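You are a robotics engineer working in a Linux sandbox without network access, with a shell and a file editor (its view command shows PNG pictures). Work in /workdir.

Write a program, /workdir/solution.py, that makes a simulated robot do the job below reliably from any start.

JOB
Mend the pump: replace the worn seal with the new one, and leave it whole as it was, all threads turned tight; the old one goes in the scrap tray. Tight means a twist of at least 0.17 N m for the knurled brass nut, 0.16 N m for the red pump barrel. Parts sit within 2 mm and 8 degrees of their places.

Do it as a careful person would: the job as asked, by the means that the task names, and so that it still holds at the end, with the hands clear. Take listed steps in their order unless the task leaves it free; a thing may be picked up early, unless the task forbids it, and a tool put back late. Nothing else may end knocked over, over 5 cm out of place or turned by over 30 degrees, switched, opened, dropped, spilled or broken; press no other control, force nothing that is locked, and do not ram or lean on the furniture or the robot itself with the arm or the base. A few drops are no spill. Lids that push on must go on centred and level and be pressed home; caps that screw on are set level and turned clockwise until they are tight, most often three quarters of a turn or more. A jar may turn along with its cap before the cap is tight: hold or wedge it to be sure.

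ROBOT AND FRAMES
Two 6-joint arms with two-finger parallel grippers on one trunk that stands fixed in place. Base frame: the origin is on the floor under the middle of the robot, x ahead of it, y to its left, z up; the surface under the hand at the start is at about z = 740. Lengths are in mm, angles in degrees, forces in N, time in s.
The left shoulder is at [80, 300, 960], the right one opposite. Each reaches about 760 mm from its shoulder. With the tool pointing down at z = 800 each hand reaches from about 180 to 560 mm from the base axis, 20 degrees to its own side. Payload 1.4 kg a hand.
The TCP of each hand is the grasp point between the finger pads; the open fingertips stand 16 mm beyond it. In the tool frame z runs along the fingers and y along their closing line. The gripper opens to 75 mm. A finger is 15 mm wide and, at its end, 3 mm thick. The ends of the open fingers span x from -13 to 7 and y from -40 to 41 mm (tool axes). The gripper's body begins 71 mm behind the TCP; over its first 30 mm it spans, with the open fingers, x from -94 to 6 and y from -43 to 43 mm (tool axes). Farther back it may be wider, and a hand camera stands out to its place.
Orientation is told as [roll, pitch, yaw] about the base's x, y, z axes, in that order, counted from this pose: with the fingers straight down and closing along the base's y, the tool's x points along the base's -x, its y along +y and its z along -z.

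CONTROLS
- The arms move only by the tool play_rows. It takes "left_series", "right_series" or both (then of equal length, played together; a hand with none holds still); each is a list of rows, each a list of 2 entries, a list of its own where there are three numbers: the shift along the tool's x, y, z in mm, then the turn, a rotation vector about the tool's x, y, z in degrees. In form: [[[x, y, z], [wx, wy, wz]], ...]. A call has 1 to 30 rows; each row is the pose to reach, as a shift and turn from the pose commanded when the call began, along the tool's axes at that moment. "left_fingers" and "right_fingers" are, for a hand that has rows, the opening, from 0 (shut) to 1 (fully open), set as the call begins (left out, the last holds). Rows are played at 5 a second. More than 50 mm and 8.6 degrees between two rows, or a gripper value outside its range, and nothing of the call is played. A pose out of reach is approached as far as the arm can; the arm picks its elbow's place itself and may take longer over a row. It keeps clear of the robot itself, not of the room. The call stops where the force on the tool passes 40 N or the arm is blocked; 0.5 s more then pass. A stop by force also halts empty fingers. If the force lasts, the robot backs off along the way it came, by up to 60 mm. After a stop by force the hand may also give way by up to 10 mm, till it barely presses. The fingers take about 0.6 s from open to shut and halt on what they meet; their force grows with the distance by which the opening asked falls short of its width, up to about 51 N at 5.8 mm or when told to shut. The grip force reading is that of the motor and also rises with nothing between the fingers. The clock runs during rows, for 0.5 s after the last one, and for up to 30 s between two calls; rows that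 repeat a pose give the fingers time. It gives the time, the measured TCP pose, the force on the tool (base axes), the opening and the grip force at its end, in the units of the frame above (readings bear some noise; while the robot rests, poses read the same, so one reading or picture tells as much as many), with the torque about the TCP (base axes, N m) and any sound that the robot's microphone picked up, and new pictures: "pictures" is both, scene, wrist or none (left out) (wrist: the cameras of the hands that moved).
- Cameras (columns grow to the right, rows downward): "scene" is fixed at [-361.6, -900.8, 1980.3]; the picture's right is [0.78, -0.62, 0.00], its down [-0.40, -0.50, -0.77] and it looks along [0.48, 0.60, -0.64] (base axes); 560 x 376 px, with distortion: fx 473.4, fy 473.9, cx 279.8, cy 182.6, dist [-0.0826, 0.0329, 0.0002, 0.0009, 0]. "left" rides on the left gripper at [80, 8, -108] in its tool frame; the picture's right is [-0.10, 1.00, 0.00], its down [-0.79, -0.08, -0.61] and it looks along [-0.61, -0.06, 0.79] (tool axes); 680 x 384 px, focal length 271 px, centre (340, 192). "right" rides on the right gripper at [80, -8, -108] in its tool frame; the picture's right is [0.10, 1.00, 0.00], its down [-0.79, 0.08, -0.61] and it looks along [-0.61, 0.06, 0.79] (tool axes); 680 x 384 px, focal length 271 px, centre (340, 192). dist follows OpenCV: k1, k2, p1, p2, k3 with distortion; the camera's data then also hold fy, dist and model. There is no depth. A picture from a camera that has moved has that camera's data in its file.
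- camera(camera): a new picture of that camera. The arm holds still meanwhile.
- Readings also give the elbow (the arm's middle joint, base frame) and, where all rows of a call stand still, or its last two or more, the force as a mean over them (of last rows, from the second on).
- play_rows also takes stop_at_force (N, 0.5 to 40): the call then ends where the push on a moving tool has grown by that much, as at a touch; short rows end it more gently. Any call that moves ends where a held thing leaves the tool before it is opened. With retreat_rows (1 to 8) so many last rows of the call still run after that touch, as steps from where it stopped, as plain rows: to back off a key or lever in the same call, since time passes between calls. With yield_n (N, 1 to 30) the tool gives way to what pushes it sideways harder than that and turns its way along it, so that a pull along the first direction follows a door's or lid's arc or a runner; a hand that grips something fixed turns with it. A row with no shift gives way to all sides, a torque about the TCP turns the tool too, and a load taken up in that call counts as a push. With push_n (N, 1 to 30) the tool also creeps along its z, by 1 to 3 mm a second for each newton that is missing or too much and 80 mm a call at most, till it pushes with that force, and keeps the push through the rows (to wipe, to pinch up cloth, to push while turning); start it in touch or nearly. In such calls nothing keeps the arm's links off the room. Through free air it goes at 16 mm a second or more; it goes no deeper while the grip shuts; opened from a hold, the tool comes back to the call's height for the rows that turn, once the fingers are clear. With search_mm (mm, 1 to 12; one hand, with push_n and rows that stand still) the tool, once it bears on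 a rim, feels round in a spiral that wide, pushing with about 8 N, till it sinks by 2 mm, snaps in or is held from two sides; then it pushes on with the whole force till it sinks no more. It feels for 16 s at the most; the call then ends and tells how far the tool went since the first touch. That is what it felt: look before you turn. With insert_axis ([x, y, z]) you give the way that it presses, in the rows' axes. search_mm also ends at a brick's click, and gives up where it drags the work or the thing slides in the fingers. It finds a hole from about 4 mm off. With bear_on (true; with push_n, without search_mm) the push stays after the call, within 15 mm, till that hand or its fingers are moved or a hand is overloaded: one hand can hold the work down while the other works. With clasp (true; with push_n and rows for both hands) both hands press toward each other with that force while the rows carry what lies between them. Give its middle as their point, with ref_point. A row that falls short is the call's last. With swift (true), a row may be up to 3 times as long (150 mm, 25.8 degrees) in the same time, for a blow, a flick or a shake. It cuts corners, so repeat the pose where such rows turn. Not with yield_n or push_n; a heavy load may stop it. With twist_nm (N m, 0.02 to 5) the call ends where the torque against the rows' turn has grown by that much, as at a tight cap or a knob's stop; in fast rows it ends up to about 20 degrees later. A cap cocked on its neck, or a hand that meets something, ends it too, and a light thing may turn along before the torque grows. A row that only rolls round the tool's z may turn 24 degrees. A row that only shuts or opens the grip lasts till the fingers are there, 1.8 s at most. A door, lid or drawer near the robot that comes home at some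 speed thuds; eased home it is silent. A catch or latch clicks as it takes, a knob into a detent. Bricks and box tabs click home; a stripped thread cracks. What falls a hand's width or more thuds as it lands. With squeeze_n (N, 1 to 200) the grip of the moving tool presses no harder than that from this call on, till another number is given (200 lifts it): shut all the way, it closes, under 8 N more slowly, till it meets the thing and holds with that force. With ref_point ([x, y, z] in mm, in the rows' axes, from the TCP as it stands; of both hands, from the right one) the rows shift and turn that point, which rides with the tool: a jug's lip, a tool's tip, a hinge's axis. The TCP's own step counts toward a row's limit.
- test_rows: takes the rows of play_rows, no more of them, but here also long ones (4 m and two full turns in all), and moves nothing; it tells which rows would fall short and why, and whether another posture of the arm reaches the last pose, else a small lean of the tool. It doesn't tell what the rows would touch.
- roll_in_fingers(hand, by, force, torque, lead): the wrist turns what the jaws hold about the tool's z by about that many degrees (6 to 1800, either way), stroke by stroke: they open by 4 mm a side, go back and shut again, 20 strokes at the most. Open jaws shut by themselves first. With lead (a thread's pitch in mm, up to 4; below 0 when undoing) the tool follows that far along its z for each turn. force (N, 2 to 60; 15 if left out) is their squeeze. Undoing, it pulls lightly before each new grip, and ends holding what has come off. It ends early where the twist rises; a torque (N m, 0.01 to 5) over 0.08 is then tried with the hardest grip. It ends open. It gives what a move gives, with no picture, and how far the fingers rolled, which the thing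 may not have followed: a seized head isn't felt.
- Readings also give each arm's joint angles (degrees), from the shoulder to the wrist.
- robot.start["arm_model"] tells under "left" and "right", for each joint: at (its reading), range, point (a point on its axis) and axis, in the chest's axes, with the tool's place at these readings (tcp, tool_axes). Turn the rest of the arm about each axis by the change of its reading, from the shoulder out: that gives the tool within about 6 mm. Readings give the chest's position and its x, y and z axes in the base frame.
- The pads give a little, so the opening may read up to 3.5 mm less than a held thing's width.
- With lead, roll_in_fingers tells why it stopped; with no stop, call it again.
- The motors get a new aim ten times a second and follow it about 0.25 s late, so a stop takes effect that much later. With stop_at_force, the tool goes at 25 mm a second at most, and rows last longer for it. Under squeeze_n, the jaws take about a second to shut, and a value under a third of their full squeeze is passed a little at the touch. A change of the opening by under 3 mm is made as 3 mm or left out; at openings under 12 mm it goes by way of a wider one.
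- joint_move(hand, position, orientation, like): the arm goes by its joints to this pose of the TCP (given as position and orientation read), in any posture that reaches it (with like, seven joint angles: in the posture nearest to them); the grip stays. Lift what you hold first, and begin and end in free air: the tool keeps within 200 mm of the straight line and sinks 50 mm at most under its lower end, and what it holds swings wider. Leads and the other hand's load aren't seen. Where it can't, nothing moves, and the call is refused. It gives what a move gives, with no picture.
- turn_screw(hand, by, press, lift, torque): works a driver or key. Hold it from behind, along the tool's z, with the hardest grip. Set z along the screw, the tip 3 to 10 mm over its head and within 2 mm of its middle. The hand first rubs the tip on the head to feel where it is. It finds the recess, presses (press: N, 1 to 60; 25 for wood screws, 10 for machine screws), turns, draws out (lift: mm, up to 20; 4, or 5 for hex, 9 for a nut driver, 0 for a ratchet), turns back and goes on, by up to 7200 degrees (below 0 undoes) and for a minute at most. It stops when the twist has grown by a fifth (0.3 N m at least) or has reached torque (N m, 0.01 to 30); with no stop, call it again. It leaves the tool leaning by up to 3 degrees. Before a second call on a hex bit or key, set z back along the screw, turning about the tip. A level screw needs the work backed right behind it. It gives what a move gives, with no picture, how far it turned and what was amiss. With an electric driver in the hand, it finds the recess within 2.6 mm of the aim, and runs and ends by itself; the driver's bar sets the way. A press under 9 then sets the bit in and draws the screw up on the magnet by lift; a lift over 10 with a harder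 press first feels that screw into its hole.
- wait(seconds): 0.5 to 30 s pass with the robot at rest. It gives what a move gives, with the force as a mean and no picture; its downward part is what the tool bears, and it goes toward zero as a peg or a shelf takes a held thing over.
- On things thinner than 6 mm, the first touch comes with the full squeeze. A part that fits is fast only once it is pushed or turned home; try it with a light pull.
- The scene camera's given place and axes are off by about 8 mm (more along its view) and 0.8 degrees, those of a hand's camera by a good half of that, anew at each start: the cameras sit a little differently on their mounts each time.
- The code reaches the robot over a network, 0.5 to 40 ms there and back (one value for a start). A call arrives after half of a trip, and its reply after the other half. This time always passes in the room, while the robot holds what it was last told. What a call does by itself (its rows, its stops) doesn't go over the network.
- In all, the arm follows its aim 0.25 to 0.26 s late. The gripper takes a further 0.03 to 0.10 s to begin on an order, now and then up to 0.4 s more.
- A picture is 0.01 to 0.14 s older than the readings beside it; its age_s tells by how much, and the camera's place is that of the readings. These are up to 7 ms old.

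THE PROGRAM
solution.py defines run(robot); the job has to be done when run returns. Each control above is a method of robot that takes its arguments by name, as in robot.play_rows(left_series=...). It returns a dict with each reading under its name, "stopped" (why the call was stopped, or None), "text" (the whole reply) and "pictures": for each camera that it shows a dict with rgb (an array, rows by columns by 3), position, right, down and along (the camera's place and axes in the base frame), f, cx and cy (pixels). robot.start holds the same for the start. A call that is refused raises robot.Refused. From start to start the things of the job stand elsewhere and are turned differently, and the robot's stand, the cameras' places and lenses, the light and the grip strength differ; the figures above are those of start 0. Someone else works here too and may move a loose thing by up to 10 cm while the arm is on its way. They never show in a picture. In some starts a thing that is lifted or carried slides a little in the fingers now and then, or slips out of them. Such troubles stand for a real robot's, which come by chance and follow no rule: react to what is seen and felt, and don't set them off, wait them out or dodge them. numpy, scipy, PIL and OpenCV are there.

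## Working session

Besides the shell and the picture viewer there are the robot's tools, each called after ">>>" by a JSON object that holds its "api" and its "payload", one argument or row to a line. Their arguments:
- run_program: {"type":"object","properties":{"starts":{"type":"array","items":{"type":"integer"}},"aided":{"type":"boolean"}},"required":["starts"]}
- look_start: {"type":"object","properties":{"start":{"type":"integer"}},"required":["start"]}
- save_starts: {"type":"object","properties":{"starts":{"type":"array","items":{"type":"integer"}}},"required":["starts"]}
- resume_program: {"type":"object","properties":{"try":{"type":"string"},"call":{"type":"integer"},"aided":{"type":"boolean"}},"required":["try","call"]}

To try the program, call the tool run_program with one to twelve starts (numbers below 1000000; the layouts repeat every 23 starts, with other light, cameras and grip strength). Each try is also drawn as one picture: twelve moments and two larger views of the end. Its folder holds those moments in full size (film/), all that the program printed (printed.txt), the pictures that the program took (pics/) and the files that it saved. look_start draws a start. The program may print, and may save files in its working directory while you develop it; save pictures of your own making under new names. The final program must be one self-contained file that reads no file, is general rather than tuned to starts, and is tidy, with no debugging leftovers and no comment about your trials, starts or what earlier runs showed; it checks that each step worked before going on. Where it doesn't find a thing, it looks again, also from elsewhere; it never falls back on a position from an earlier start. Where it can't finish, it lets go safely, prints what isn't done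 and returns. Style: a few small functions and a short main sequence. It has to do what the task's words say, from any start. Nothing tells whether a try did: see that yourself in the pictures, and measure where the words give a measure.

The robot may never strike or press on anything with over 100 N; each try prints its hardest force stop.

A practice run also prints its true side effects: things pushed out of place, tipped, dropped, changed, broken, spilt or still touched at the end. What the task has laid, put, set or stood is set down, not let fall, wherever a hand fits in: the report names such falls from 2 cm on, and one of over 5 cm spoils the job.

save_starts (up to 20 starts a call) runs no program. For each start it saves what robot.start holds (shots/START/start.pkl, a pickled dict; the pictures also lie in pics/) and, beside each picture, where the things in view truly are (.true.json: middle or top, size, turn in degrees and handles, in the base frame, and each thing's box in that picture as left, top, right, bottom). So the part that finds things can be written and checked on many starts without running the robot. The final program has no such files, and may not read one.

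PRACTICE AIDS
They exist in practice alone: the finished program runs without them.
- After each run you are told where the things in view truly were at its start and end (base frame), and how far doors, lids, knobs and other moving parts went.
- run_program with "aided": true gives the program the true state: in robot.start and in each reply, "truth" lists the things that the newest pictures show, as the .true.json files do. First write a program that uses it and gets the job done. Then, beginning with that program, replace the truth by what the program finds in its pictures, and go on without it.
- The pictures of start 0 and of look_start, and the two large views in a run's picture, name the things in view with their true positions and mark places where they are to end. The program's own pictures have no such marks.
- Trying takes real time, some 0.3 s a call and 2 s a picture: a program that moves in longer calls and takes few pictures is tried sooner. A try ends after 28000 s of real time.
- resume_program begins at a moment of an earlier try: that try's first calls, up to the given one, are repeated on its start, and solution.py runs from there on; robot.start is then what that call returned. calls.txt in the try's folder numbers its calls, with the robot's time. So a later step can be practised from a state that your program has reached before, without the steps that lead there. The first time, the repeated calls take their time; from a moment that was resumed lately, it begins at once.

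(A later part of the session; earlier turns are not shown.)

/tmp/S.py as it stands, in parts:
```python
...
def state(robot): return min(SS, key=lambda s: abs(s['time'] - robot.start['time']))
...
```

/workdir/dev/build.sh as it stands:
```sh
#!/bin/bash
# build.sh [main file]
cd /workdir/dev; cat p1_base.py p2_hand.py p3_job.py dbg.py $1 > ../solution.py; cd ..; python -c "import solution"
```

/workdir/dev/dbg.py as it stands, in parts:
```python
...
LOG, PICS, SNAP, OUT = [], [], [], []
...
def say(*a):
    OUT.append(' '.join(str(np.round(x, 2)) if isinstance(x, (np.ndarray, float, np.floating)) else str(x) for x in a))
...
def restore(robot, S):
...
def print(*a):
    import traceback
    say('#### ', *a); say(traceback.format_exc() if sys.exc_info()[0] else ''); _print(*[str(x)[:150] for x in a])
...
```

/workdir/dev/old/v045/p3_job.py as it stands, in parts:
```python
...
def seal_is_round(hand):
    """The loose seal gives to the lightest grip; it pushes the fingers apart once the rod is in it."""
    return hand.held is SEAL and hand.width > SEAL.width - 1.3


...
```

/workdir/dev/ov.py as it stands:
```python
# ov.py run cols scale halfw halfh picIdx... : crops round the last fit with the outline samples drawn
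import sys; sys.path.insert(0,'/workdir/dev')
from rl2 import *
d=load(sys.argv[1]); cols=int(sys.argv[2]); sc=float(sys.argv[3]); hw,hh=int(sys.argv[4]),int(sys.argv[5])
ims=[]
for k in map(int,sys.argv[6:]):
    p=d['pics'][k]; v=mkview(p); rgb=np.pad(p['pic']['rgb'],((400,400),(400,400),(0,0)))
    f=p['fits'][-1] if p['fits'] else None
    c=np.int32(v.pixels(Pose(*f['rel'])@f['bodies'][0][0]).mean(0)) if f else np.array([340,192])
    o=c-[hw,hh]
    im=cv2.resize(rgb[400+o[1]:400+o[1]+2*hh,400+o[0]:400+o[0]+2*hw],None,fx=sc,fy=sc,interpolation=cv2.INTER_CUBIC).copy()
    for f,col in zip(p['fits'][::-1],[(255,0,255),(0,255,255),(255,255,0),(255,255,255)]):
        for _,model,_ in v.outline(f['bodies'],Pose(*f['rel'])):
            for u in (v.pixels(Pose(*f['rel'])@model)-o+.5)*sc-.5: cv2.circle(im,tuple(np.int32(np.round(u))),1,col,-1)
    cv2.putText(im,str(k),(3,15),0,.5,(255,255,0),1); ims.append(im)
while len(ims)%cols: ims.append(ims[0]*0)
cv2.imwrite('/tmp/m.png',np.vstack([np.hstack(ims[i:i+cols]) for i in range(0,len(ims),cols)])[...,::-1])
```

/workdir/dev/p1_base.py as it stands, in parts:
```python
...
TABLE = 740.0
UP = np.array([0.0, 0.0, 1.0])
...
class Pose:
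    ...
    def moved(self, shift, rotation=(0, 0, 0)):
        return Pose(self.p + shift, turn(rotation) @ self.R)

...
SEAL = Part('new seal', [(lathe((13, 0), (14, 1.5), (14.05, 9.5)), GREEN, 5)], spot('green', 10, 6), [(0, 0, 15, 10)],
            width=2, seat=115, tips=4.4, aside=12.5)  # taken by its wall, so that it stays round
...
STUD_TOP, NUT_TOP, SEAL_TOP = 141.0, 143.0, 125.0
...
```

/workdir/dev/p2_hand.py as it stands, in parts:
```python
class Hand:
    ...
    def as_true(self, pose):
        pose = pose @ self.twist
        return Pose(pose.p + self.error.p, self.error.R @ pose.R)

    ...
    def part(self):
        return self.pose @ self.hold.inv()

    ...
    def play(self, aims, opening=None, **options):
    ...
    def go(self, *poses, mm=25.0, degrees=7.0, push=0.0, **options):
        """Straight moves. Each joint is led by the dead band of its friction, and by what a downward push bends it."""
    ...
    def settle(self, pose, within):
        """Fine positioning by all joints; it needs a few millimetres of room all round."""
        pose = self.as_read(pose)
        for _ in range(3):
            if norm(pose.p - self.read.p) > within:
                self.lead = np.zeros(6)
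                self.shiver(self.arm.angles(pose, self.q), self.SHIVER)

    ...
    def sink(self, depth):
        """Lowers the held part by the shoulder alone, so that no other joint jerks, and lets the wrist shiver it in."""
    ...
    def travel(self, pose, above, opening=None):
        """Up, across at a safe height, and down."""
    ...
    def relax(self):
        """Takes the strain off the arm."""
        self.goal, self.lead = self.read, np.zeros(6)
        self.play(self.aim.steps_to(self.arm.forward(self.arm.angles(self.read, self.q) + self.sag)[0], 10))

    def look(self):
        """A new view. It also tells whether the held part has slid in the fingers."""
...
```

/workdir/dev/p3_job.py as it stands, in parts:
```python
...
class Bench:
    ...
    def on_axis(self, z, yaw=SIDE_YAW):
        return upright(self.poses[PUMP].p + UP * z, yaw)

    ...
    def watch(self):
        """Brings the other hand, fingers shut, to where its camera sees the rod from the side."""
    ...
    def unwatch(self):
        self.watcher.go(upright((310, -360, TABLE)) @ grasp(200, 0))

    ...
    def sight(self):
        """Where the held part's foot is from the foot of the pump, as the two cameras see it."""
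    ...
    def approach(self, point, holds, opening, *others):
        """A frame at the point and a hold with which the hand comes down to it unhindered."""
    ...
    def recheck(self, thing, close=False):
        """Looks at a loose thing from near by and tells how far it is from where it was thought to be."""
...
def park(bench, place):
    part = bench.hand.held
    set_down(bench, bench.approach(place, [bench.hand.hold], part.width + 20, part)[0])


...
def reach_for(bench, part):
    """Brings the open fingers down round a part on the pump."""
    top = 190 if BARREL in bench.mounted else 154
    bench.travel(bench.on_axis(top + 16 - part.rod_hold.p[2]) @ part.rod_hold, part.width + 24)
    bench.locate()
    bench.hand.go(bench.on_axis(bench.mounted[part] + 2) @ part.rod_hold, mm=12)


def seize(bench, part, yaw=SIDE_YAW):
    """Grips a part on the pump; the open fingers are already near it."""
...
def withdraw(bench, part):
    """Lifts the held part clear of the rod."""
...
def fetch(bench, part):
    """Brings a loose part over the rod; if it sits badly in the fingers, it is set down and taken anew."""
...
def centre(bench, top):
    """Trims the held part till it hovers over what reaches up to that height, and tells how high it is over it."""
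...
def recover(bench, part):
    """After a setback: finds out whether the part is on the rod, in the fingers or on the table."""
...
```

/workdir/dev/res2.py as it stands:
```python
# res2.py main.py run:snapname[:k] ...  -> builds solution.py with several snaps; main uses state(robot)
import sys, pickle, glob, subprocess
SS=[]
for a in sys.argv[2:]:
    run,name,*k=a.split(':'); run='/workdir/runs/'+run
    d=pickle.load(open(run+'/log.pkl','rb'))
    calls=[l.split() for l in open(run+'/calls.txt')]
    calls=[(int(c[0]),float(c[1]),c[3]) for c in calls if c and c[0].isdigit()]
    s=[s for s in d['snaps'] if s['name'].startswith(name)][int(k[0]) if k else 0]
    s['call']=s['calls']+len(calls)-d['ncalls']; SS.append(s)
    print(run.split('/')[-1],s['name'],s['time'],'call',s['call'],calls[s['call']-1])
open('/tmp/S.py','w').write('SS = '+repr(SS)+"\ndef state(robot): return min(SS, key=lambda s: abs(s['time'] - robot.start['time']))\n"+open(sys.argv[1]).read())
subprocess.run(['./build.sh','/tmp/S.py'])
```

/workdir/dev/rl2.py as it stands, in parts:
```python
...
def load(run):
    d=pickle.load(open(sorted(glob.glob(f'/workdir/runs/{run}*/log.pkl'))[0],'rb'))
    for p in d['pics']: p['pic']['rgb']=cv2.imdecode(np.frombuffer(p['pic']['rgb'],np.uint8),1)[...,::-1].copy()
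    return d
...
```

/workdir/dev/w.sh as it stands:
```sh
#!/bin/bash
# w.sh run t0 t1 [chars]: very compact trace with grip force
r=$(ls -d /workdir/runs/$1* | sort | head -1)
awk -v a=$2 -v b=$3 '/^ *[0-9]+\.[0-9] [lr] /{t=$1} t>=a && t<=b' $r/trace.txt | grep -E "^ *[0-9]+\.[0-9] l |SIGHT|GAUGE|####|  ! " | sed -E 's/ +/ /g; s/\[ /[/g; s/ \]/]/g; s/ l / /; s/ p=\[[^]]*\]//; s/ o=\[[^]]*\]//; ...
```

```bash
cd /workdir/dev; grep -vE "fit |error|search" ../runs/046_start5/trace.txt | grep -vE "^ *[0-9.]+ r |pic [0-9]+ (locate|both)" | sed -E 's/ +/ /g; s/\[ /[/g; s/ miss=\[[^]]*\]//; s/(<[a-z_]+)+ p=/ p=/; s/ Tz=[-0-9.]*//' | cut -c1-190 | sed -n 3,70p
```

```text
 623.0 l p=[429.1 -140.4 820.6] o=[-0.2 -26.8 -51.7] F=[-3.5, 4.4, -0.8] w=30.0 g=0.0
==== SNAP put_on new seal 623.0
 624.5 l go p=[414.4 -119.2 915.7] o=[-0.3 -28. -51.6] F=[7.1, -7.9, 2.7] w=30.0 g=0.0
 628.1 l go p=[372.1 70.7 828. ] o=[0. -18.9 -7.3] F=[-2.1, 1.8, 2.7] w=21.8 g=0.0
 pic 0 recheck<pick<fetch
 629.6 l go p=[371.7 75.1 782.2] o=[-0.1 -19. -7.1] F=[0.7, -2.0, 4.0] w=21.8 g=0.1
 pic 1 recheck<pick<fetch
 632.8 l shiver p=[370.6 75.3 775.4] o=[0.2 -18.7 -7.6] F=[-2.4, 1.9, -0.1] w=21.8 g=0.1
 635.9 l shiver p=[372.9 73.2 775.4] o=[-0.2 -19.1 -7.7] F=[-0.5, 1.9, -0.8] w=21.8 g=0.1
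 639.0 l shiver p=[373.7 72.7 775.1] o=[0. -18.9 -7.5] F=[-1.3, 2.5, -1.1] w=21.8 g=0.1
 pic 2 recheck<pick<fetch
 640.6 l go p=[375. 70.4 759.6] o=[-0.4 -19.6 -7.5] F=[0.3, 1.2, 2.4] w=21.8 g=0.1
 641.8 l relax p=[375.3 71.9 760.2] o=[-0.5 -19.4 -7.4] F=[3.5, -4.6, -2.0] w=21.8 g=0.0
 642.7 l grip p=[377. 71.6 765.8] o=[-0. -20.1 -7.6] F=[-0.9, 0.5, 0.4] w=1.2 g=56.0
 644.2 l go p=[373.5 71.7 811.1] o=[0.2 -19.1 -7.6] F=[-3.6, 5.5, -0.8] w=1.2 g=56.4 part=[375.9 58.8 51.1]
 pic 3 pick<fetch<slip_on hold [2.71 -12.5 20.15] [0. -19.45 0. ] part [375.89 58.83 51.09] truth ([372.0, 53.0, 794.0], -141.0, 2)
 645.8 l go p=[375.6 69.4 923.2] o=[0.2 -18.9 -7.6] F=[-2.6, 2.0, -3.3] w=1.2 g=56.0 part=[377.9 56.5 163.2]
 648.4 l go p=[481.9 74.2 924.7] o=[0. -19.6 -5. ] F=[-6.6, 2.5, -1.2] w=1.2 g=55.5 part=[485. 61.4 164.8]
 pic 4 fetch<slip_on<put_on hold [2.71 -12.5 20.15] [0. -19.45 0. ] part [485.01 61.36 164.77] truth ([480.0, 55.0, 907.0], -138.0, 4)
==== SNAP land new seal 651.8
 SIGHT [1.7 -2.14 166.35] tilt [-0.16 0.26] hold [2.71 -12.5 20.15] truth ([480.0, 55.0, 907.0], -138.0, 4)
 653.3 l go p=[482.3 74. 920.9] o=[0.1 -19.6 -5. ] F=[11.7, -5.4, 2.4] w=1.2 g=56.0 part=[485.4 61.2 161. ]
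 656.5 l shiver p=[482.3 73. 917.2] o=[-0.1 -19.7 -4.9] F=[6.2, -3.7, 1.4] w=1.2 g=56.2 part=[485.4 60.1 157.4]
 659.6 l shiver p=[480.1 74.6 916.4] o=[0.1 -19.3 -4.9] F=[-3.3, 1.9, -2.5] w=1.2 g=55.6 part=[483.1 61.8 156.5]
 SIGHT [1.26 0.8 156.27] tilt [0.03 0.15] hold [2.71 -12.5 20.15] truth ([480.0, 58.0, 898.0], -138.0, 4)
 663.2 l shiver p=[481.5 73.4 910.5] o=[-0.2 -18.9 -4.9] F=[-2.0, 1.2, 0.3] w=1.2 g=55.9 part=[484.4 60.6 150.6]
 SIGHT [1.67 -0.83 150.84] tilt [-0.09 0.57] hold [2.71 -12.5 20.15] truth ([480.0, 56.0, 892.0], -138.0, 4)
 666.7 l shiver p=[480.5 74.1 906.3] o=[-0. -18.3 -5. ] F=[-1.2, 0.1, 1.1] w=1.2 g=56.1 part=[483.1 61.3 146.4]
 SIGHT [0.62 -0.68 146.31] tilt [0.16 1.17] hold [2.71 -12.5 20.15] truth ([479.0, 56.0, 887.0], -138.0, 3)
 668.8 l sink p=[480.4 73.7 905. ] o=[0.3 -18.1 -5.1] F=[-0.9, 0.0, 0.8] w=1.2 g=56.0 part=[483. 61. 144.9]
 671.9 l shiver p=[482. 74.8 904.5] o=[0.6 -18.1 -5.1] F=[1.3, -0.1, 5.3] w=1.2 g=55.8 part=[484.7 62.2 144.4]
 SIGHT [2.1 0.53 144.03] tilt [0.56 1.31] hold [2.71 -12.5 20.15] truth ([481.0, 57.0, 886.0], -138.0, 5)
 674.1 l sink p=[482.2 74.6 902.7] o=[0.6 -18.2 -5. ] F=[-8.4, 4.8, -0.8] w=1.2 g=56.2 part=[484.9 62. 142.6]
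 677.3 l shiver p=[480.5 84.8 897. ] o=[3.3 -17.1 -5.9] F=[-5.0, 3.8, 1.2] w=2.7 g=56.3 part=[482.9 73.2 136.3]
 SIGHT [2.37 16.86 134.62] tilt [3.47 1.98] hold [2.3 -9.52 21.61] truth ([479.0, 71.0, 878.0], -137.0, 8)
 678.5 l relax p=[482.1 91. 896.8] o=[4.4 -17.2 -5.9] F=[9.2, -4.3, 1.6] w=3.1 g=55.7 part=[485.6 82.7 134.9]
 679.8 l go p=[483.2 90.1 925. ] o=[4.3 -17.3 -5.9] F=[-0.5, 1.8, -1.6] w=3.1 g=56.0 part=[486.7 81.8 163.1]
 pic 19 withdraw<slip_on<put_on hold [2.81 -12.04 20.93] [0. -19.45 -0. ] part [485.85 79.32 163.42] truth ([480.0, 70.0, 906.0], -137.0, 8)
 680.6 l go p=[483.3 90.2 924.9] o=[4.3 -17.3 -5.9] F=[-5.2, 3.2, -2.0] w=3.1 g=55.9 part=[486. 79.4 163.3]
 682.4 l go p=[479.4 74.4 919.8] o=[0.1 -19.2 -5.2] F=[6.3, -2.7, 1.4] w=3.1 g=55.9 part=[482.5 62.1 159.1]
 pic 20 fetch<slip_on<put_on hold [2.81 -12.04 20.93] [0. -19.45 -0. ] part [482.5 62.08 159.12] truth ([477.0, 53.0, 903.0], -138.0, 9)
==== SNAP land new seal 683.2
 SIGHT [-0.35 -0.77 159.57] tilt [0.14 0.23] hold [2.43 -11.9 21.32] truth ([477.0, 53.0, 903.0], -138.0, 9)
 684.6 l go p=[479.1 73.8 920.3] o=[0.1 -19.2 -5.1] F=[5.9, -3.2, 0.5] w=3.1 g=55.8 part=[482.7 61.6 159.4]
 SIGHT [-0.41 -0.88 159.44] tilt [0.13 0.26] hold [2.63 -11.83 21.04] truth ([477.0, 53.0, 903.0], -139.0, 9)
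 688.1 l shiver p=[479.5 73.7 911.5] o=[0.7 -18.7 -5.4] F=[-3.8, 1.8, -0.4] w=3.1 g=56.3 part=[482.7 61.8 150.6]
 SIGHT [-0.06 -0.54 150.32] tilt [0.59 0.69] hold [2.3 -12.03 21.53] truth ([477.0, 54.0, 894.0], -138.0, 9)
 691.5 l shiver p=[479.9 73.4 908.3] o=[0.7 -18.5 -5.5] F=[-3.6, 2.3, -1.1] w=3.1 g=55.9 part=[483.4 61.2 147. ]
 SIGHT [0.68 -0.47 147. ] tilt [0.75 0.88] hold [2.5 -11.9 21.38] truth ([478.0, 54.0, 890.0], -138.0, 9)
 693.4 l sink p=[479.6 73.5 904.6] o=[0.9 -18.3 -5.5] F=[0.8, -0.7, 2.3] w=3.1 g=56.1 part=[482.9 61.6 143.3]
 696.5 l shiver p=[479.4 74.3 903.3] o=[1.3 -17.8 -5.6] F=[-1.4, 0.4, 1.3] w=3.1 g=56.2 part=[482.5 62.5 141.9]
 SIGHT [0.2 0.81 141.66] tilt [1.36 1.5 ] hold [2.44 -11.94 21.27] truth ([477.0, 55.0, 885.0], -138.0, 9)
 697.5 l go p=[479.5 75.5 902. ] o=[0.4 -19.4 -5.1] F=[10.9, -6.5, 6.7] w=3.1 g=55.8 part=[483.2 63.3 141.1]
 698.4 l go p=[479.3 75.2 900.3] o=[0.5 -19.1 -5.2] F=[1.6, -2.2, 7.9] w=3.1 g=56.3 part=[481.4 63.5 140.2]
 699.3 l go p=[478.6 75.9 888.9] o=[0.8 -18.7 -5.4] F=[-4.4, 3.9, 6.3] w=3.1 g=55.6 part=[480.6 64.3 128.6]
 701.5 l go p=[478.4 75.6 879. ] o=[0.4 -19.4 -5.1] F=[2.9, -1.7, 16.3] w=3.1 g=56.4 part=[480.6 63.8 118.9]
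 702.5 l go p=[477.5 75.4 878.8] o=[0.4 -19.6 -5.2] F=[-3.3, 1.5, 22.1] w=3.1 g=55.9 part=[479.8 63.7 118.7]
 703.2 l go p=[478.8 75.5 879.4] o=[0.2 -19.9 -5. ] F=[4.3, -3.4, 16.8] w=3.1 g=56.0 part=[481.2 63.7 119.4]
 704.0 l go p=[479.3 75. 880.1] o=[0. -19.9 -4.9] F=[-6.7, 4.1, 3.3] w=3.1 g=55.9 part=[481.8 63.1 120.1]
 705.3 l relax p=[478.9 75.1 880.5] o=[0.2 -19.9 -5. ] F=[-2.2, 1.8, -1.8] w=3.1 g=56.2 part=[481.3 63.3 120.5]
 706.2 l release p=[478.7 81.8 880.8] o=[1.6 -19.8 -5.2] F=[3.8, -0.9, 0.4] w=26.1 g=0.1
 706.9 l go p=[479.3 84.2 881.4] o=[2. -19.8 -5.2] F=[5.4, -3.5, 0.3] w=26.1 g=0.0
 707.9 l go p=[479.6 83.6 918.1] o=[2.2 -19.4 -5.2] F=[0.9, -0.5, -1.4] w=26.1 g=0.0
 709.6 l go p=[476.9 62.8 920.5] o=[0.4 -21.8 -5.1] F=[-0.3, 0.7, -1.8] w=26.1 g=0.0
 GAUGE new seal -1.0 truth ([477.0, 56.0, 863.0], -138.0, 12)
Traceback (most recent call last):
 File "solution.py", line 1264, in run
 try: (globals().get('main') or _run)(spy)
```

```bash
cd /workdir/dev; grep -E "fit (look|sight|gauge)|pic " ../runs/046_start5/trace.txt | sed -E 's/ +/ /g' | cut -c1-70 | awk '/pic/{p=$2} /fit/{print p, $0}' | head -24; python ov.py 046_start5 3 4 50 45 2 3 13 14 21 24
```

```text
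2  fit look 0.12 d [-1.45 0.2 -0.11] [-0. -3.59 -0. ]
3  fit look 0.2 d [-3.31 -0.51 -1.12] [ 0. 1.94 -0. ]
6  fit look 0.21 d [-2.94 -0.4 -1.1 ] [ 0. 1.51 -0. ]
8  fit sight 0.33 d [ 1.17 3.7 -0.53] [-0. -0. -0.]
8  fit look 0.08 d [-1.67 -0.12 -0.03] [-0. -0.2 0. ]
10  fit sight 0.29 d [0.94 2.08 0.55] [-0. -0. 0.]
10  fit look 0.16 d [-3.44 -0.39 -1.26] [ 0. 3.1 -0. ]
12  fit sight 0.36 d [1.03 2.3 0.06] [-0. -0. 0.]
12  fit look 0.31 d [-6.7 -1.26 0.41] [ 0. -0.63 -0. ]
14  fit sight 0.32 d [ 1.3 3.56 -0.39] [-0. -0. -0.]
14  fit look 0.28 d [-5.54 -1.19 0.37] [ 0. -0.23 -0. ]
16  fit sight 0.32 d [1.28 4. 0.2 ] [-0. -0. 0.]
16  fit look 0.7 d [ 2.62 2.26 -2.68] [-0. 0.54 -0. ]
18  fit sight 0.7 d [-1.63 0.77 1.55] [-0. 0. 0.]
18  fit look 0.87 d [-0.71 -2.52 0.47] [ 0. 1.81 -0. ]
19  fit look 0.57 d [ 0.17 -0.02 -0.54] [-0. 2.42 0. ]
22  fit look 0.57 d [-0.06 0.08 -0.22] [-0. 2.05 0. ]
24  fit sight 0.67 d [ 0.5 0.1 -0.24] [-0. 0. 0.]
24  fit look 0.53 d [-0.26 -0.17 -0.31] [-0. 1.65 0. ]
26  fit sight 0.6 d [-0.27 0.09 0.2 ] [-0. 0. 0.]
26  fit look 0.64 d [-0.76 -0.07 0.13] [-0. 3.33 0. ]
28  fit sight 0.71 d [ 0.45 -0.24 -0.37] [-0. 0. 0.]
28  fit look 0.67 d [-1.63 0.29 0.86] [-0. 2.74 0. ]
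30  fit sight 0.68 d [ 1.36 -0.28 -0.81] [-0. 0. 0.]
```

View /tmp/m.png

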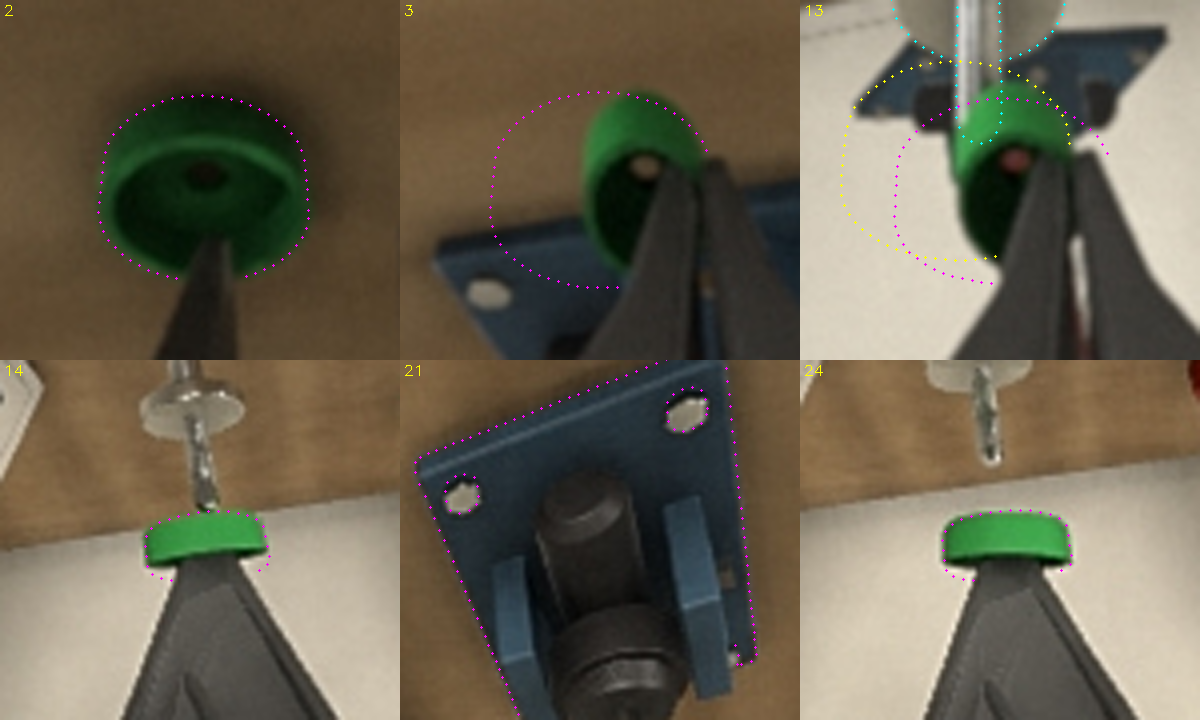

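```bash
cd /workdir/dev; cat > e31.py <<'E'
def main(robot):
    S = state(robot); bench = restore(robot, S); hand = bench.hand; part = SEAL
    frame, hold = bench.approach(bench.poses[part].p, [part.hold(lean) for lean in part.leans], 20, part)
    over = lambda z: Pose(bench.poses[part].p + UP * z, frame.R) @ hold
    bench.travel(over(65), 10); bench.recheck(part)
    for opening, squeeze, shut in ((10, 200, 0), (10, 8, 0), (10, 200, 2), (10, 3, 0), (10, 1, 0)):
        hand.go(over(18), mm=15, opening=opening); bench.recheck(part, close=True)
        hand.settle(over(14), 1.5); bench.recheck(part, close=True)
        hand.go(over(-3), mm=4); hand.play([hand.aim] * 3)
        hand.look()
        hand.play([hand.aim], shut, squeeze_n=squeeze); hand.play([hand.aim] * 5)
        hand.look(); say('RESULT', opening, squeeze, shut, hand.width)
        hand.go(over(12), mm=6); hand.look(); say('RESULT up', hand.width, PICS[-1]['truth'].get('new seal'))
        hand.go(over(-3), mm=4, push=8); hand.play([hand.aim] * 5); hand.look(); say('RESULT pressed', hand.width, PICS[-1]['truth'].get('new seal'))
        hand.go(over(0)); hand.play([hand.aim] * 3, 14, squeeze_n=200); hand.go(over(40), mm=10)
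E
python res2.py e31.py "036_start5:put_on new"
```

```text
036_start5 put_on new seal 621.1 call 334 (334, 621.1, 'camera')
```

>>> {"api": "resume_program", "payload": {
  "try": "036_start5",
  "call": 334,
  "aided": true
}}

```text
start 5: the program ran to its end; ended at 736 s after 101 calls; force stops 0; side effects: none; picture: runs/047_start5/film.png
truly, at the start (base frame, mm): new seal middle [371.0, 50.0, 745.0], turned -133.0 degrees; red pump barrel middle [477.0, 55.0, 854.0], turned -90.0 degrees; scrap top [423.0, -151.0, 744.0], turned 79.0 degrees; brush wheel middle [437.0, -340.0, 756.0], turned -75.0 degrees; black handle middle [470.0, -230.0, 751.0], turned -86.0 degrees; paddle wheel middle [512.0, -285.0, 756.0], turned -100.0 degrees; brush wheel middle [517.0, -350.0, 756.0], turned -84.0 degrees; scrap tray middle [423.0, -151.0, 751.0], turned 79.0 degrees; front orange clip middle [432.0, -483.0, 776.0], turned to 80.0 degrees (shut 0.0, open 80.0); blue cleaner tub middle [461.0, -475.0, 764.0], turned -90.0 degrees; back orange clip middle [512.0, -483.0, 776.0], turned to 80.0 degrees (shut 0.0, open 80.0); yellow sponge middle [437.0, -600.0, 767.0], turned -76.0 degrees; leaflet middle [726.0, -475.0, 873.0], turned -90.0 degrees; leaflet middle [659.0, 21.0, 873.0], turned -86.0 degrees; clear cleaner lid middle [517.0, -665.0, 758.0], turned -87.0 degrees
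truly, at the end (base frame, mm): new seal middle [346.0, 69.0, 745.0], turned -83.0 degrees; white spreader middle [306.0, -10.0, 748.0], turned -136.0 degrees; knurled brass nut middle [282.0, 56.0, 744.0], turned -21.0 degrees; worn seal middle [435.0, -162.0, 749.0], turned -137.0 degrees; scrap top [423.0, -151.0, 744.0], turned 79.0 degrees; brush wheel middle [437.0, -340.0, 756.0], turned -75.0 degrees; scrap tray middle [423.0, -151.0, 751.0], turned 79.0 degrees; front orange clip middle [432.0, -483.0, 776.0], turned to 80.0 degrees (shut 0.0, open 80.0); black handle middle [470.0, -230.0, 751.0], turned -86.0 degrees; blue cleaner tub middle [461.0, -475.0, 764.0], turned -90.0 degrees; brush wheel middle [517.0, -350.0, 756.0], turned -84.0 degrees; paddle wheel middle [512.0, -285.0, 756.0], turned -100.0 degrees; back orange clip middle [512.0, -483.0, 776.0], turned to 80.0 degrees (shut 0.0, open 80.0); leaflet middle [659.0, 21.0, 873.0], turned -86.0 degrees; yellow sponge middle [437.0, -600.0, 767.0], turned -76.0 degrees; clear cleaner lid middle [517.0, -665.0, 758.0], turned -87.0 degrees
truly, parts that move: front orange clip turns from 0 (shut) to 80 (open) degrees: 80 at the start, 80 to 80 on the way, 80 at the end; back orange clip turns from 0 (shut) to 80 (open) degrees: 80 at the start, 80 to 80 on the way, 80 at the end
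real 175 cpu 3 pics 31 last []
```

```bash
cd /workdir/dev; grep -vE "fit |error|search" ../runs/047_start5/trace.txt | grep -vE "^ *[0-9.]+ r |pic [0-9]+ (locate|both|rech)|shiver" | sed -E 's/ +/ /g; s/\[ /[/g; s/ miss=\[[^]]*\]//; s/ o=\[[^]]*\]//; s/(<[a-z_]+)+ p=/ p=/; s/ Tz=[-0-9.]*//; s/F=\[[^,]*,[^,]*, ([^]]*)\]/F\1/' | cut -c1-190 | tr '\n' '|'
```

```text
 621.1 l restore p=[429.7 -142.8 815.4] F-0.7 w=40.6 g=0.1| 622.7 l go p=[413.4 -120.3 915.8] F1.8 w=40.6 g=0.0| 627.2 l go p=[373.8 70.3 828.5] F2.5 w=9.4 g=0.0| 628.7 l go p=[372.1 76.8 782.2] F2.4 w=9.4 g=0.0| 636.6 l go p=[374.9 69.2 763.1] F2.9 w=9.4 g=0.1| 637.8 l p=[375. 69.2 763.1] F3.6 w=9.4 g=0.1| pic 3 | 638.7 l p=[375.7 68.7 764.2] F6.2 w=1.6 g=56.9| 640.2 l p=[376. 68.2 764.3] F5.7 w=1.2 g=56.3| pic 4 |RESULT 10 200 0 1.2| 641.4 l go p=[372.6 70.7 771.5] F-4.4 w=1.2 g=55.9| pic 5 |RESULT up 1.2 ([368.0, 51.0, 753.0], -129.0, 11)| 642.9 l go p=[366.5 76.1 764.5] F14.7 w=1.6 g=55.8| 644.4 l p=[366.5 77.4 764.5] F13.8 w=1.6 g=56.2| pic 6 |RESULT pressed 1.6 ([363.0, 57.0, 747.0], -128.0, 11)| 645.1 l go p=[367.3 76.5 765.8] F3.2 w=1.2 g=56.5| 646.5 l p=[370.7 74.6 766.3] F0.8 w=14.4 g=0.1| 648.0 l go p=[374.2 72.1 799.5] F-3.2 w=14.4 g=0.1| 648.9 l go p=[374.7 71.6 780.4] F1.1 w=10.1 g=0.0| 660.1 l go p=[366.2 78.1 761.2] F3.7 w=10.1 g=0.1| 661.2 l p=[366.3 78.1 761.1] F1.6 w=10.1 g=0.3| pic 9 | 662.9 l p=[366.7 77.6 760.7] F2.1 w=2.3 g=11.4| 664.4 l p=[366.7 77.6 760.7] F2.0 w=2.3 g=10.7| pic 10 |RESULT 10 8 0 2.3| 665.6 l go p=[364.1 79.6 772.8] F-2.3 w=2.3 g=11.4| pic 11 |RESULT up 2.3 ([362.0, 59.0, 757.0], -117.0, 1)| 666.9 l go p=[357.2 85. 760.6] F10.1 w=3.1 g=7.2| 668.5 l p=[357.3 84.9 760.6] F10.7 w=3.1 g=6.8| pic 12 |RESULT pressed 3.1 ([355.0, 64.0, 745.0], -118.0, 0)| 669.2 l go p=[358.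 84.4 761. ] F-0.7 w=3.1 g=7.5| 670.6 l p=[360.1 83. 761.6] F0.6 w=14.0 g=0.1| 672.1 l go p=[366.7 78.6 801.3] F-3.0 w=14.0 g=0.0| 673.0 l go p=[366.9 78.7 783.2] F2.2 w=9.8 g=0.0| 684.1 l go p=[360.1 83.6 762.9] F2.8 w=9.8 g=0.1| 685.2 l p=[360.1 83.6 763. ] F2.8 w=9.8 g=0.1| pic 15 | 686.1 l p=[361.1 84.6 763.6] F4.1 w=2.7 g=5.2| 687.4 l p=[360.9 83.4 765.3] F0.3 w=2.0 g=3.7| ! stopped in row 1 (left hand): the held thing left the tool; the commanded pose is now the measured one| pic 16 |RESULT 10 200 2 2.0| 688.3 l go p=[362.1 81.6 769.1] F-4.4 w=2.0 g=2.9| pic 17 |RESULT up 2.0 ([356.0, 62.0, 749.0], -115.0, 10)| 689.7 l go p=[360.2 84.8 762.8] F16.1 w=3.1 g=10.3| 691.2 l p=[360.3 84.8 762.8] F16.0 w=3.1 g=10.5| pic 18 |RESULT pressed 3.1 ([357.0, 64.0, 750.0], -109.0, 27)| 692.0 l go p=[361.2 84.3 763.4] F2.6 w=3.1 g=11.0| 693.3 l p=[362.6 83.1 763.4] F1.5 w=14.4 g=0.1| 694.9 l go p=[363.2 83.1 795.9] F-3.4 w=14.4 g=0.0| 695.8 l go p=[363.4 82.2 775.8] F2.4 w=10.1 g=0.2| 706.9 l go p=[361.3 79.8 760.4] F2.8 w=10.1 g=0.0| 708.0 l p=[361.3 79.8 760.5] F2.6 w=10.1 g=0.0| pic 21 | 709.7 l p=[362.2 79.8 760.4] F2.4 w=3.1 g=7.0| 711.2 l p=[362.3 79.8 760.4] F3.9 w=3.1 g=6.0| pic 22 |RESULT 10 3 0 3.1| 712.4 l go p=[359.2 82.1 770.9] F-2.2 w=3.1 g=6.8| pic 23 |RESULT up 3.1 ([356.0, 63.0, 755.0], -87.0, 2)| 713.7 l go p=[353.4 86.7 760.1] F12.6 w=3.9 g=7.4| 715.8 l p=[353.2 85.7 759.9] F7.9 w=4.3 g=4.8| pic 24 |RESULT pressed 4.3 ([352.0, 65.0, 745.0], -86.0, 2)| 716.5 l go p=[354.5 85. 760.8] F1.0 w=3.9 g=3.3| 717.9 l p=[355.8 85.1 761.4] F0.2 w=14.0 g=0.1| 719.4 l go p=[361.1 81.4 799.5] F-2.8 w=14.0 g=0.1| 720.3 l go p=[360.4 81.3 780. ] F2.3 w=9.8 g=0.0| 725.1 l go p=[356.2 85.1 760.3] F2.7 w=9.8 g=0.0| 726.3 l p=[356.3 85.2 760.4] F2.9 w=9.8 g=0.1| pic 27 | 727.2 l p=[356.1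 84.4 760.7] F2.9 w=4.3 g=1.7| 728.8 l p=[356.1 84.4 760.7] F3.0 w=4.3 g=1.6| pic 28 |RESULT 10 1 0 4.3| 729.9 l go p=[355.2 86.6 772.7] F-3.0 w=4.3 g=2.6| pic 29 |RESULT up 4.3 ([352.0, 66.0, 757.0], -81.0, 0)| 731.3 l go p=[348.3 90.9 759.8] F14.3 w=4.7 g=4.3| 732.8 l p=[348.4 90.5 759.6] F8.0 w=4.7 g=4.5| pic 30 |RESULT pressed 4.7 ([346.0, 69.0, 745.0], -83.0, 1)| 733.5 l go p=[349.2 89.5 760.9] F-0.8 w=4.3 g=2.4| 734.9 l p=[350.4 88.9 761. ] F-0.7 w=14.0 g=0.0| 736.4 l go p=[354.8 85.7 798.7] F-4.0 w=14.0 g=0.1|
```

```bash
cd /workdir/dev; cat > cr.py <<'E'
# cr.py run cols scale u v hw hh pics... : plain crops
import sys; sys.path.insert(0,'/workdir/dev')
from rl2 import *
d=load(sys.argv[1]); cols=int(sys.argv[2]); sc=float(sys.argv[3]); u,v,hw,hh=map(int,sys.argv[4:8]); ims=[]
for k in map(int,sys.argv[8:]):
    im=cv2.resize(d['pics'][k]['pic']['rgb'][v-hh:v+hh,u-hw:u+hw],None,fx=sc,fy=sc,interpolation=cv2.INTER_CUBIC).copy()
    cv2.putText(im,str(k),(3,15),0,.5,(255,255,0),1); ims.append(im)
while len(ims)%cols: ims.append(ims[0]*0)
cv2.imwrite('/tmp/m.png',np.vstack([np.hstack(ims[i:i+cols]) for i in range(0,len(ims),cols)])[...,::-1])
E
python cr.py 047_start5 5 2.4 325 170 48 45 3 9 15 21 27 4 10 16 22 28 5 11 17 23 29 6 12 18 24 30
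```

```text
(no output)
```

View /tmp/m.png

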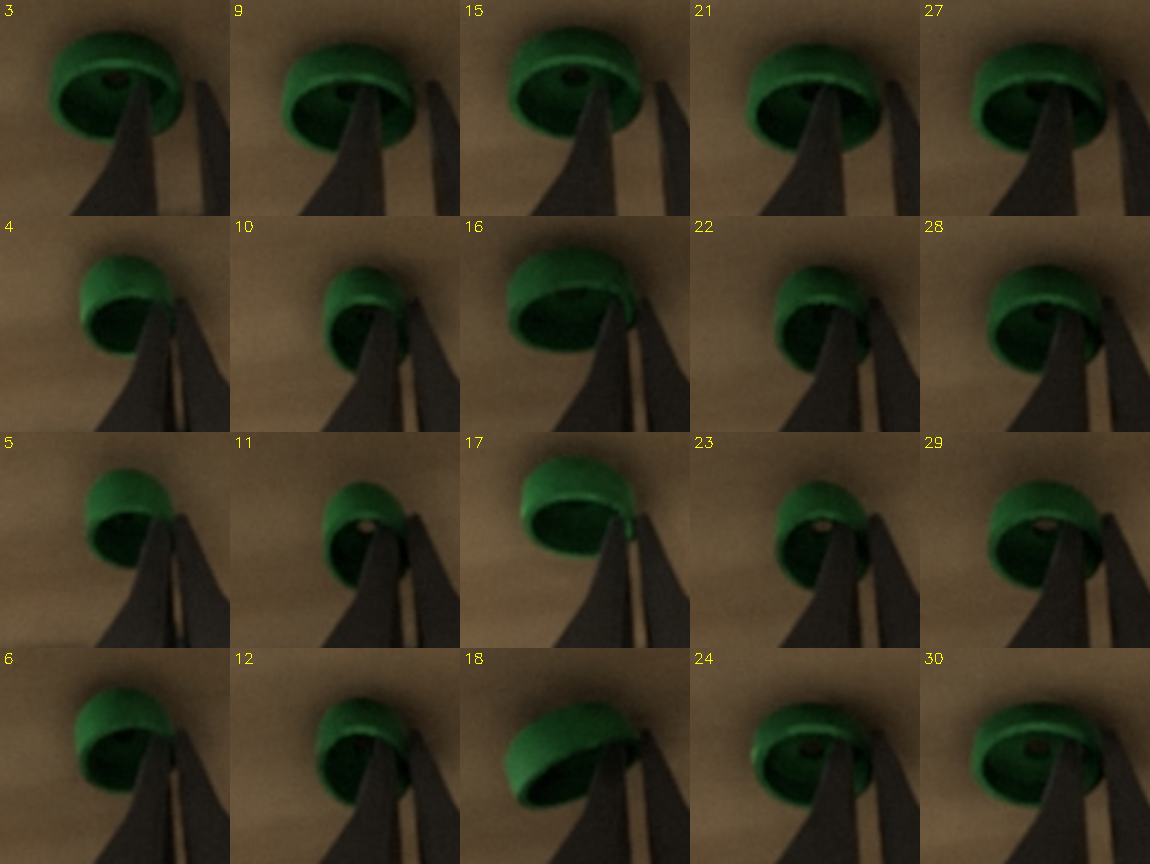

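```bash
cd /workdir/dev; cp old/v045/p[123]*.py .; cat > t_round.py <<'E'
import re,glob,sys
for f in sorted(glob.glob('/workdir/runs/0[34]*/trace.txt')):
    if not any(f.split('/')[3].startswith(a) for a in sys.argv[1:]): continue
    on=False; out=[]; w=g=F=None; tag=''
    for l in open(f):
        if 'SNAP' in l:
            if out: print(f.split('/')[3][1:].replace('start',''), ' | '.join(out)); out=[]
            on='land new' in l; done=False
        if not on or done: continue
        m=re.match(r' *([\d.]+) l (\S*) .*F=\[.*, (\S+)\] Tz.* w=(\S+) g=(\S+)',l)
        if m:
            tag,F,w,g=m[2],float(m[3]),float(m[4]),float(m[5])
            if g>30: out.append(f'HARD {w}'); done=True
            if 'withdraw' in tag: done=True
        m=re.match(r' *SIGHT \[(.*?)\].*truth (.*)',l)
        if m:
            x,y,z=map(float,m[1].split()); t=eval(m[2])
            if z<143: out.append(f'{x:.1f},{y:.1f},{z-140:.1f} t{t and t[2]} w{w} g{g:.0f}')
    if out: print(f.split('/')[3][1:].replace('start',''), ' | '.join(out))
E
python t_round.py 039 041 045
```

```text
39_5 HARD 13.3
39_5 HARD 13.3
39_5 0.2,-0.0,1.1 t1 w25.4 g2 | 0.3,-0.2,1.2 t1 w29.6 g0 | HARD 13.3
39_5 -0.8,-0.1,0.9 t0 w27.7 g5 | -0.8,-0.1,1.0 t0 w28.5 g0 | HARD 26.1
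39_5 -0.1,-0.1,1.1 t0 w27.7 g5 | -0.1,-0.1,1.1 t0 w28.5 g0 | HARD 25.7
39_5 0.1,-0.3,1.1 t2 w27.7 g6 | 0.1,-0.3,1.1 t2 w28.9 g0 | HARD 25.7
39_5 -0.8,0.2,1.7 t2 w20.3 g5 | -0.6,1.2,1.8 t9 w29.2 g1 | HARD 26.1
39_5 0.3,-0.1,1.1 t4 w25.4 g2 | 0.6,-0.1,0.8 t4 w29.6 g0 | HARD 25.4
39_5 0.9,-0.1,0.6 t5 w27.7 g5 | 0.7,-0.1,0.8 t5 w28.9 g0 | HARD 13.3
41_5 0.8,-0.6,-0.3 t179 w25.7 g1 | -1.4,0.4,-4.1 t178 w28.1 g6 | HARD 27.3
41_5 -1.9,1.4,-2.9 t178 w25.4 g2 | -1.4,0.7,-6.3 t177 w27.7 g6 | HARD 26.9
41_5 -0.7,0.4,-1.2 t178 w24.2 g2 | -0.1,-0.2,-2.3 t178 w24.2 g3 | -0.3,-0.8,-4.8 t177 w27.7 g6 | HARD 26.9
41_5 -0.9,0.5,-1.7 t177 w23.4 g2 | 0.4,0.7,-5.5 t177 w27.7 g5 | HARD 26.9
41_5 -1.1,0.4,-4.8 t178 w27.3 g7 | HARD 26.9
41_5 -1.3,1.0,-6.0 t178 w27.7 g5 | HARD 26.9
41_5 0.3,-0.3,-0.6 t178 w23.8 g2 | -1.3,0.1,-3.5 t178 w23.8 g2 | -0.7,-0.1,-6.8 t177 w28.5 g6 | HARD 27.7
41_5 -0.0,-0.5,1.6 t179 w24.6 g2 | 0.5,-0.5,-3.8 t178 w28.1 g6 | HARD 27.3
41_5 -0.9,0.1,-1.5 t178 w25.4 g2 | -0.7,0.2,-4.7 t178 w28.5 g6 | HARD 27.7
45_10 -0.3,0.3,1.2 t1 w25.5 g2 | -0.2,0.3,1.3 t1 w25.5 g2 | -0.3,0.3,1.2 t1 w25.8 g4 | -0.3,0.3,1.2 t1 w25.8 g3
45_10 -0.5,0.1,1.5 t3 w25.5 g1 | -0.5,0.1,1.4 t3 w25.5 g1 | -0.7,0.1,1.5 t3 w25.5 g1 | -0.7,0.0,1.4 t3 w25.8 g3
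45_12 0.7,-0.2,1.5 t2 w25.5 g1 | 0.6,-0.2,1.5 t2 w25.5 g2 | 0.6,-0.3,1.5 t2 w25.5 g1 | 0.7,-0.2,1.3 t2 w25.5 g1
45_12 -0.4,0.1,1.7 t1 w25.5 g2 | -0.5,0.0,1.6 t1 w25.5 g1 | -0.6,0.1,1.8 t1 w25.5 g2 | -0.5,-0.1,1.7 t1 w25.8 g2
45_12 -0.9,-0.1,1.7 t1 w25.1 g1 | -0.8,-0.3,1.6 t1 w25.5 g2 | 0.7,-0.5,0.7 t2 w25.5 g1 | 0.8,-0.3,0.5 t2 w25.1 g1
45_12 -1.2,0.8,2.3 t1 w25.5 g2 | -1.0,-0.0,1.0 t8 w25.5 g3 | -1.1,0.0,1.1 t8 w25.5 g4 | -1.2,0.1,1.1 t7 w25.5 g3
45_13 -0.7,0.2,0.5 t0 w27.3 g5 | HARD 26.7
45_14 -0.5,0.2,1.7 t2 w25.9 g3 | -1.2,0.3,2.2 t2 w25.8 g2 | -0.4,0.2,1.6 t3 w25.9 g2 | -1.0,0.3,2.1 t3 w26.0 g3
45_14 HARD 0.0
45_14 -0.5,0.4,1.2 t1 w25.5 g1 | -0.4,0.3,1.1 t2 w25.6 g2 | -0.4,0.2,0.9 t2 w25.5 g2 | -0.3,0.2,0.8 t2 w25.6 g2
45_14 -0.6,0.2,1.4 t0 w22.9 g2 | -0.5,0.2,1.2 t0 w22.9 g2 | -0.5,0.1,1.3 t1 w22.8 g2 | -0.4,0.1,1.2 t1 w22.8 g3
45_15 1.1,-0.2,0.7 t5 w27.6 g6 | HARD 26.7
45_17 1.1,-0.2,0.6 t7 w25.4 g1 | 1.1,-0.1,0.6 t7 w25.7 g2 | 1.2,-0.1,0.6 t7 w25.9 g2 | 1.1,-0.2,0.7 t7 w25.7 g2
45_17 0.9,-0.2,0.8 t5 w27.5 g6 | HARD 26.7
45_18 -0.6,-0.0,1.5 t2 w25.8 g3 | -0.6,-0.1,1.3 t2 w25.5 g3 | -0.3,-0.2,1.2 t2 w25.8 g4 | -0.2,-0.2,1.1 t2 w25.8 g4
45_18 0.4,-0.2,1.2 t3 w25.3 g2 | 0.2,0.1,1.2 t2 w27.6 g6 | HARD 26.9
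45_20 0.4,-0.0,1.1 t2 w24.1 g2 | 0.4,0.0,1.2 t2 w24.1 g2 | 0.5,-0.0,1.1 t2 w24.1 g2 | 0.5,-0.1,1.2 t2 w24.1 g2
45_20 0.4,0.0,1.5 t3 w24.1 g3 | 0.6,-0.1,1.3 t3 w24.1 g2 | 0.6,-0.1,1.2 t4 w24.1 g2 | 1.0,-0.2,0.8 t4 w24.1 g3
45_20 0.1,-0.1,1.6 t2 w24.1 g2 | 0.2,-0.1,1.3 t2 w24.1 g3 | 0.1,-0.1,1.6 t2 w24.1 g2 | 0.7,-0.3,0.7 t4 w24.1 g2
45_20 0.5,-0.2,1.4 t2 w24.1 g2 | 0.5,-0.2,1.3 t3 w24.1 g3 | 0.6,-0.0,1.2 t3 w24.1 g3 | 0.8,-0.1,0.9 t4 w24.5 g4
45_20 -0.5,0.5,1.3 t1 w25.2 g2 | -0.5,0.4,1.2 t1 w25.2 g1 | -0.5,0.3,1.2 t1 w25.2 g1 | -0.5,0.3,1.1 t1 w25.2 g2
45_8 0.4,-0.2,1.1 t3 w25.4 g2 | 0.6,-0.1,0.8 t4 w25.4 g2 | 0.6,-0.3,0.8 t4 w25.4 g1 | 0.7,-0.3,0.7 t4 w25.4 g2
45_8 0.7,-0.2,1.1 t2 w22.6 g2 | 0.7,-0.2,1.2 t3 w22.6 g2 | 0.7,-0.3,0.6 t4 w27.7 g6 | HARD 26.9
```

```bash
cd /workdir/dev; python t_round.py 034 035 036 037 038; grep -n -A22 "^def land" old/v036/p3_job.py; for s in 10; do t=$(grep -E "SNAP land new" ../runs/045_start$s/trace.txt | head -1 | awk '{print $NF}'); ./w.sh 045_start$s $(python -c "print($t+10)") $(python -c "print($t+36)") 1000; done
```

```text
371:def land(bench, part):
372-    """Starts the held part on the rod, and tells whether it sits centred there."""
373-    hand = bench.hand
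374-    bench.sight()
375-    hand.settle(bench.on_axis(STUD_TOP + 14) @ hand.hold, 2.5)
376-    if part is BARREL:
377-        centre(bench, NUT_TOP)
378-    hand.sink(max(1, centre(bench, SEAL_TOP) + 8 if part is BARREL else centre(bench, STUD_TOP) + 2))
379-    hand.trim(np.zeros(3))
380-    offset = bench.sight()
381-    if part is SEAL and norm(offset[:2]) < 1.5 and offset[2] < STUD_TOP + 2:
382-        hand.play([hand.aim] * 3, part.width + 1.5)
383-        bench.sight()
384-        hand.play([hand.aim], 0, squeeze_n=part.squeeze)
385-        return hand.width > 25.8
386-    return part is not SEAL and norm(offset[:2]) < (3 if part is BARREL else 1.7)
387-
388-
389-def press(bench, z):
390-    """Moves the held part down to that height. Where it sticks, the seal is pushed harder and the rest is shivered on."""
391-    hand, push, step, tries = bench.hand, 4, 1, 7 if bench.hand.held is SEAL else 3
392-    hand.play([hand.aim], 0, squeeze_n=200)
393-    while foot(bench) > z + (7 if hand.held is SEAL else 2.5) and tries and bench.off_axis(hand.part) < 6:
 529.3 trim F0.6 w25.5 g1 z147.| S [1.2 -0.1 146.9] T 478, 105, 891 t1| 531.2 sink F1.5 w25.5 g0 z141.2| 534.4 sink F1.5 w25.5 g2 z140.1| S [-0.2 0.3 141.1] T 477, 105, 885 t1| 536.3 sink F-1.2 w25.5 g1 z140.7| 539.4 sink F-0.7 w25.5 g1 z140.7| S [-0.2 0.3 141.2] T 477, 105, 885 t1| 541.3 sink F1.1 w25.5 g1 z141.2| 544.5 sink F2.7 w25.8 g3 z140.7| S [-0.2 0.3 141.2] T 477, 105, 885 t1| 546.4 sink F1.5 w25.8 g2 z140.9| 549.5 sink F1.5 w25.8 g3 z139.8| S [-0.2 0.2 141.1] T 477, 105, 885 t1| 550.6 relax F-1.3 w25.8 g2 z142.1| 551.7 go F-4.6 w25.5 g1 z164.8| 552.5 go F-3.0 w25.5 g1 z162.7| 554.2 go F1.1 w25.5 g1 z159.4|
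```

```bash
cd /workdir/dev; cat > e32.py <<'E'
def main(robot):
    S = state(robot); bench = restore(robot, S); hand = bench.hand; place = bench.poses[SEAL].p * [1, 1, 0] + UP * TABLE
    def rec(what):
        o = bench.sight(); say('RESULT', what, o - UP * 140, 'w', hand.width, 'g', LOG[-1]['r']['left_gripper_force'], (PICS[-1]['truth'].get('new seal') or [0, 0, 0])[2])
    def sway(dy):
        g = hand.as_true(hand.goal)
        hand.go(*[g.moved([0, d, 0]) for d in (dy, dy, -dy, -dy, 0)], mm=4)
    for k, way in enumerate('ABCABCABCABC'):
        try:
            fetch(bench, SEAL); bench.watch(); bench.sight()
            hand.go(bench.on_axis(STUD_TOP + 21) @ hand.hold)
            hand.settle(bench.on_axis(STUD_TOP + 16) @ hand.hold, 2.5)
            height = centre(bench, STUD_TOP)
            hand.sink(max(0, height) + 1.5); rec(f'{k} {way} sunk')
            if way == 'B' and not seal_is_round(hand):
                sway(2); rec('swayed')
            if way == 'C' and not seal_is_round(hand):
                for squeeze in (3, 6):
                    hand.play([hand.aim] * 3, 0, squeeze_n=squeeze); rec(f'squeeze {squeeze}')
                    if seal_is_round(hand): break
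                    hand.sink(2); rec('sunk')
                    if seal_is_round(hand): break
            hand.play([hand.aim], 0, squeeze_n=200); rec('hard')
            if hand.width < 24:
                hand.sink(3); rec('sunk hard')
                sway(3); rec('swayed hard')
            hand.relax(); withdraw(bench, SEAL); bench.unwatch(); park(bench, place)
        except Setback as e:
            print(e); recover(bench, SEAL)
            if SEAL in bench.mounted:
                reach_for(bench, SEAL); seize(bench, SEAL); say('RESULT seized', hand.width); withdraw(bench, SEAL)
E
python res2.py e32.py "036_start5:put_on new"
```

```text
036_start5 put_on new seal 621.1 call 334 (334, 621.1, 'camera')
```

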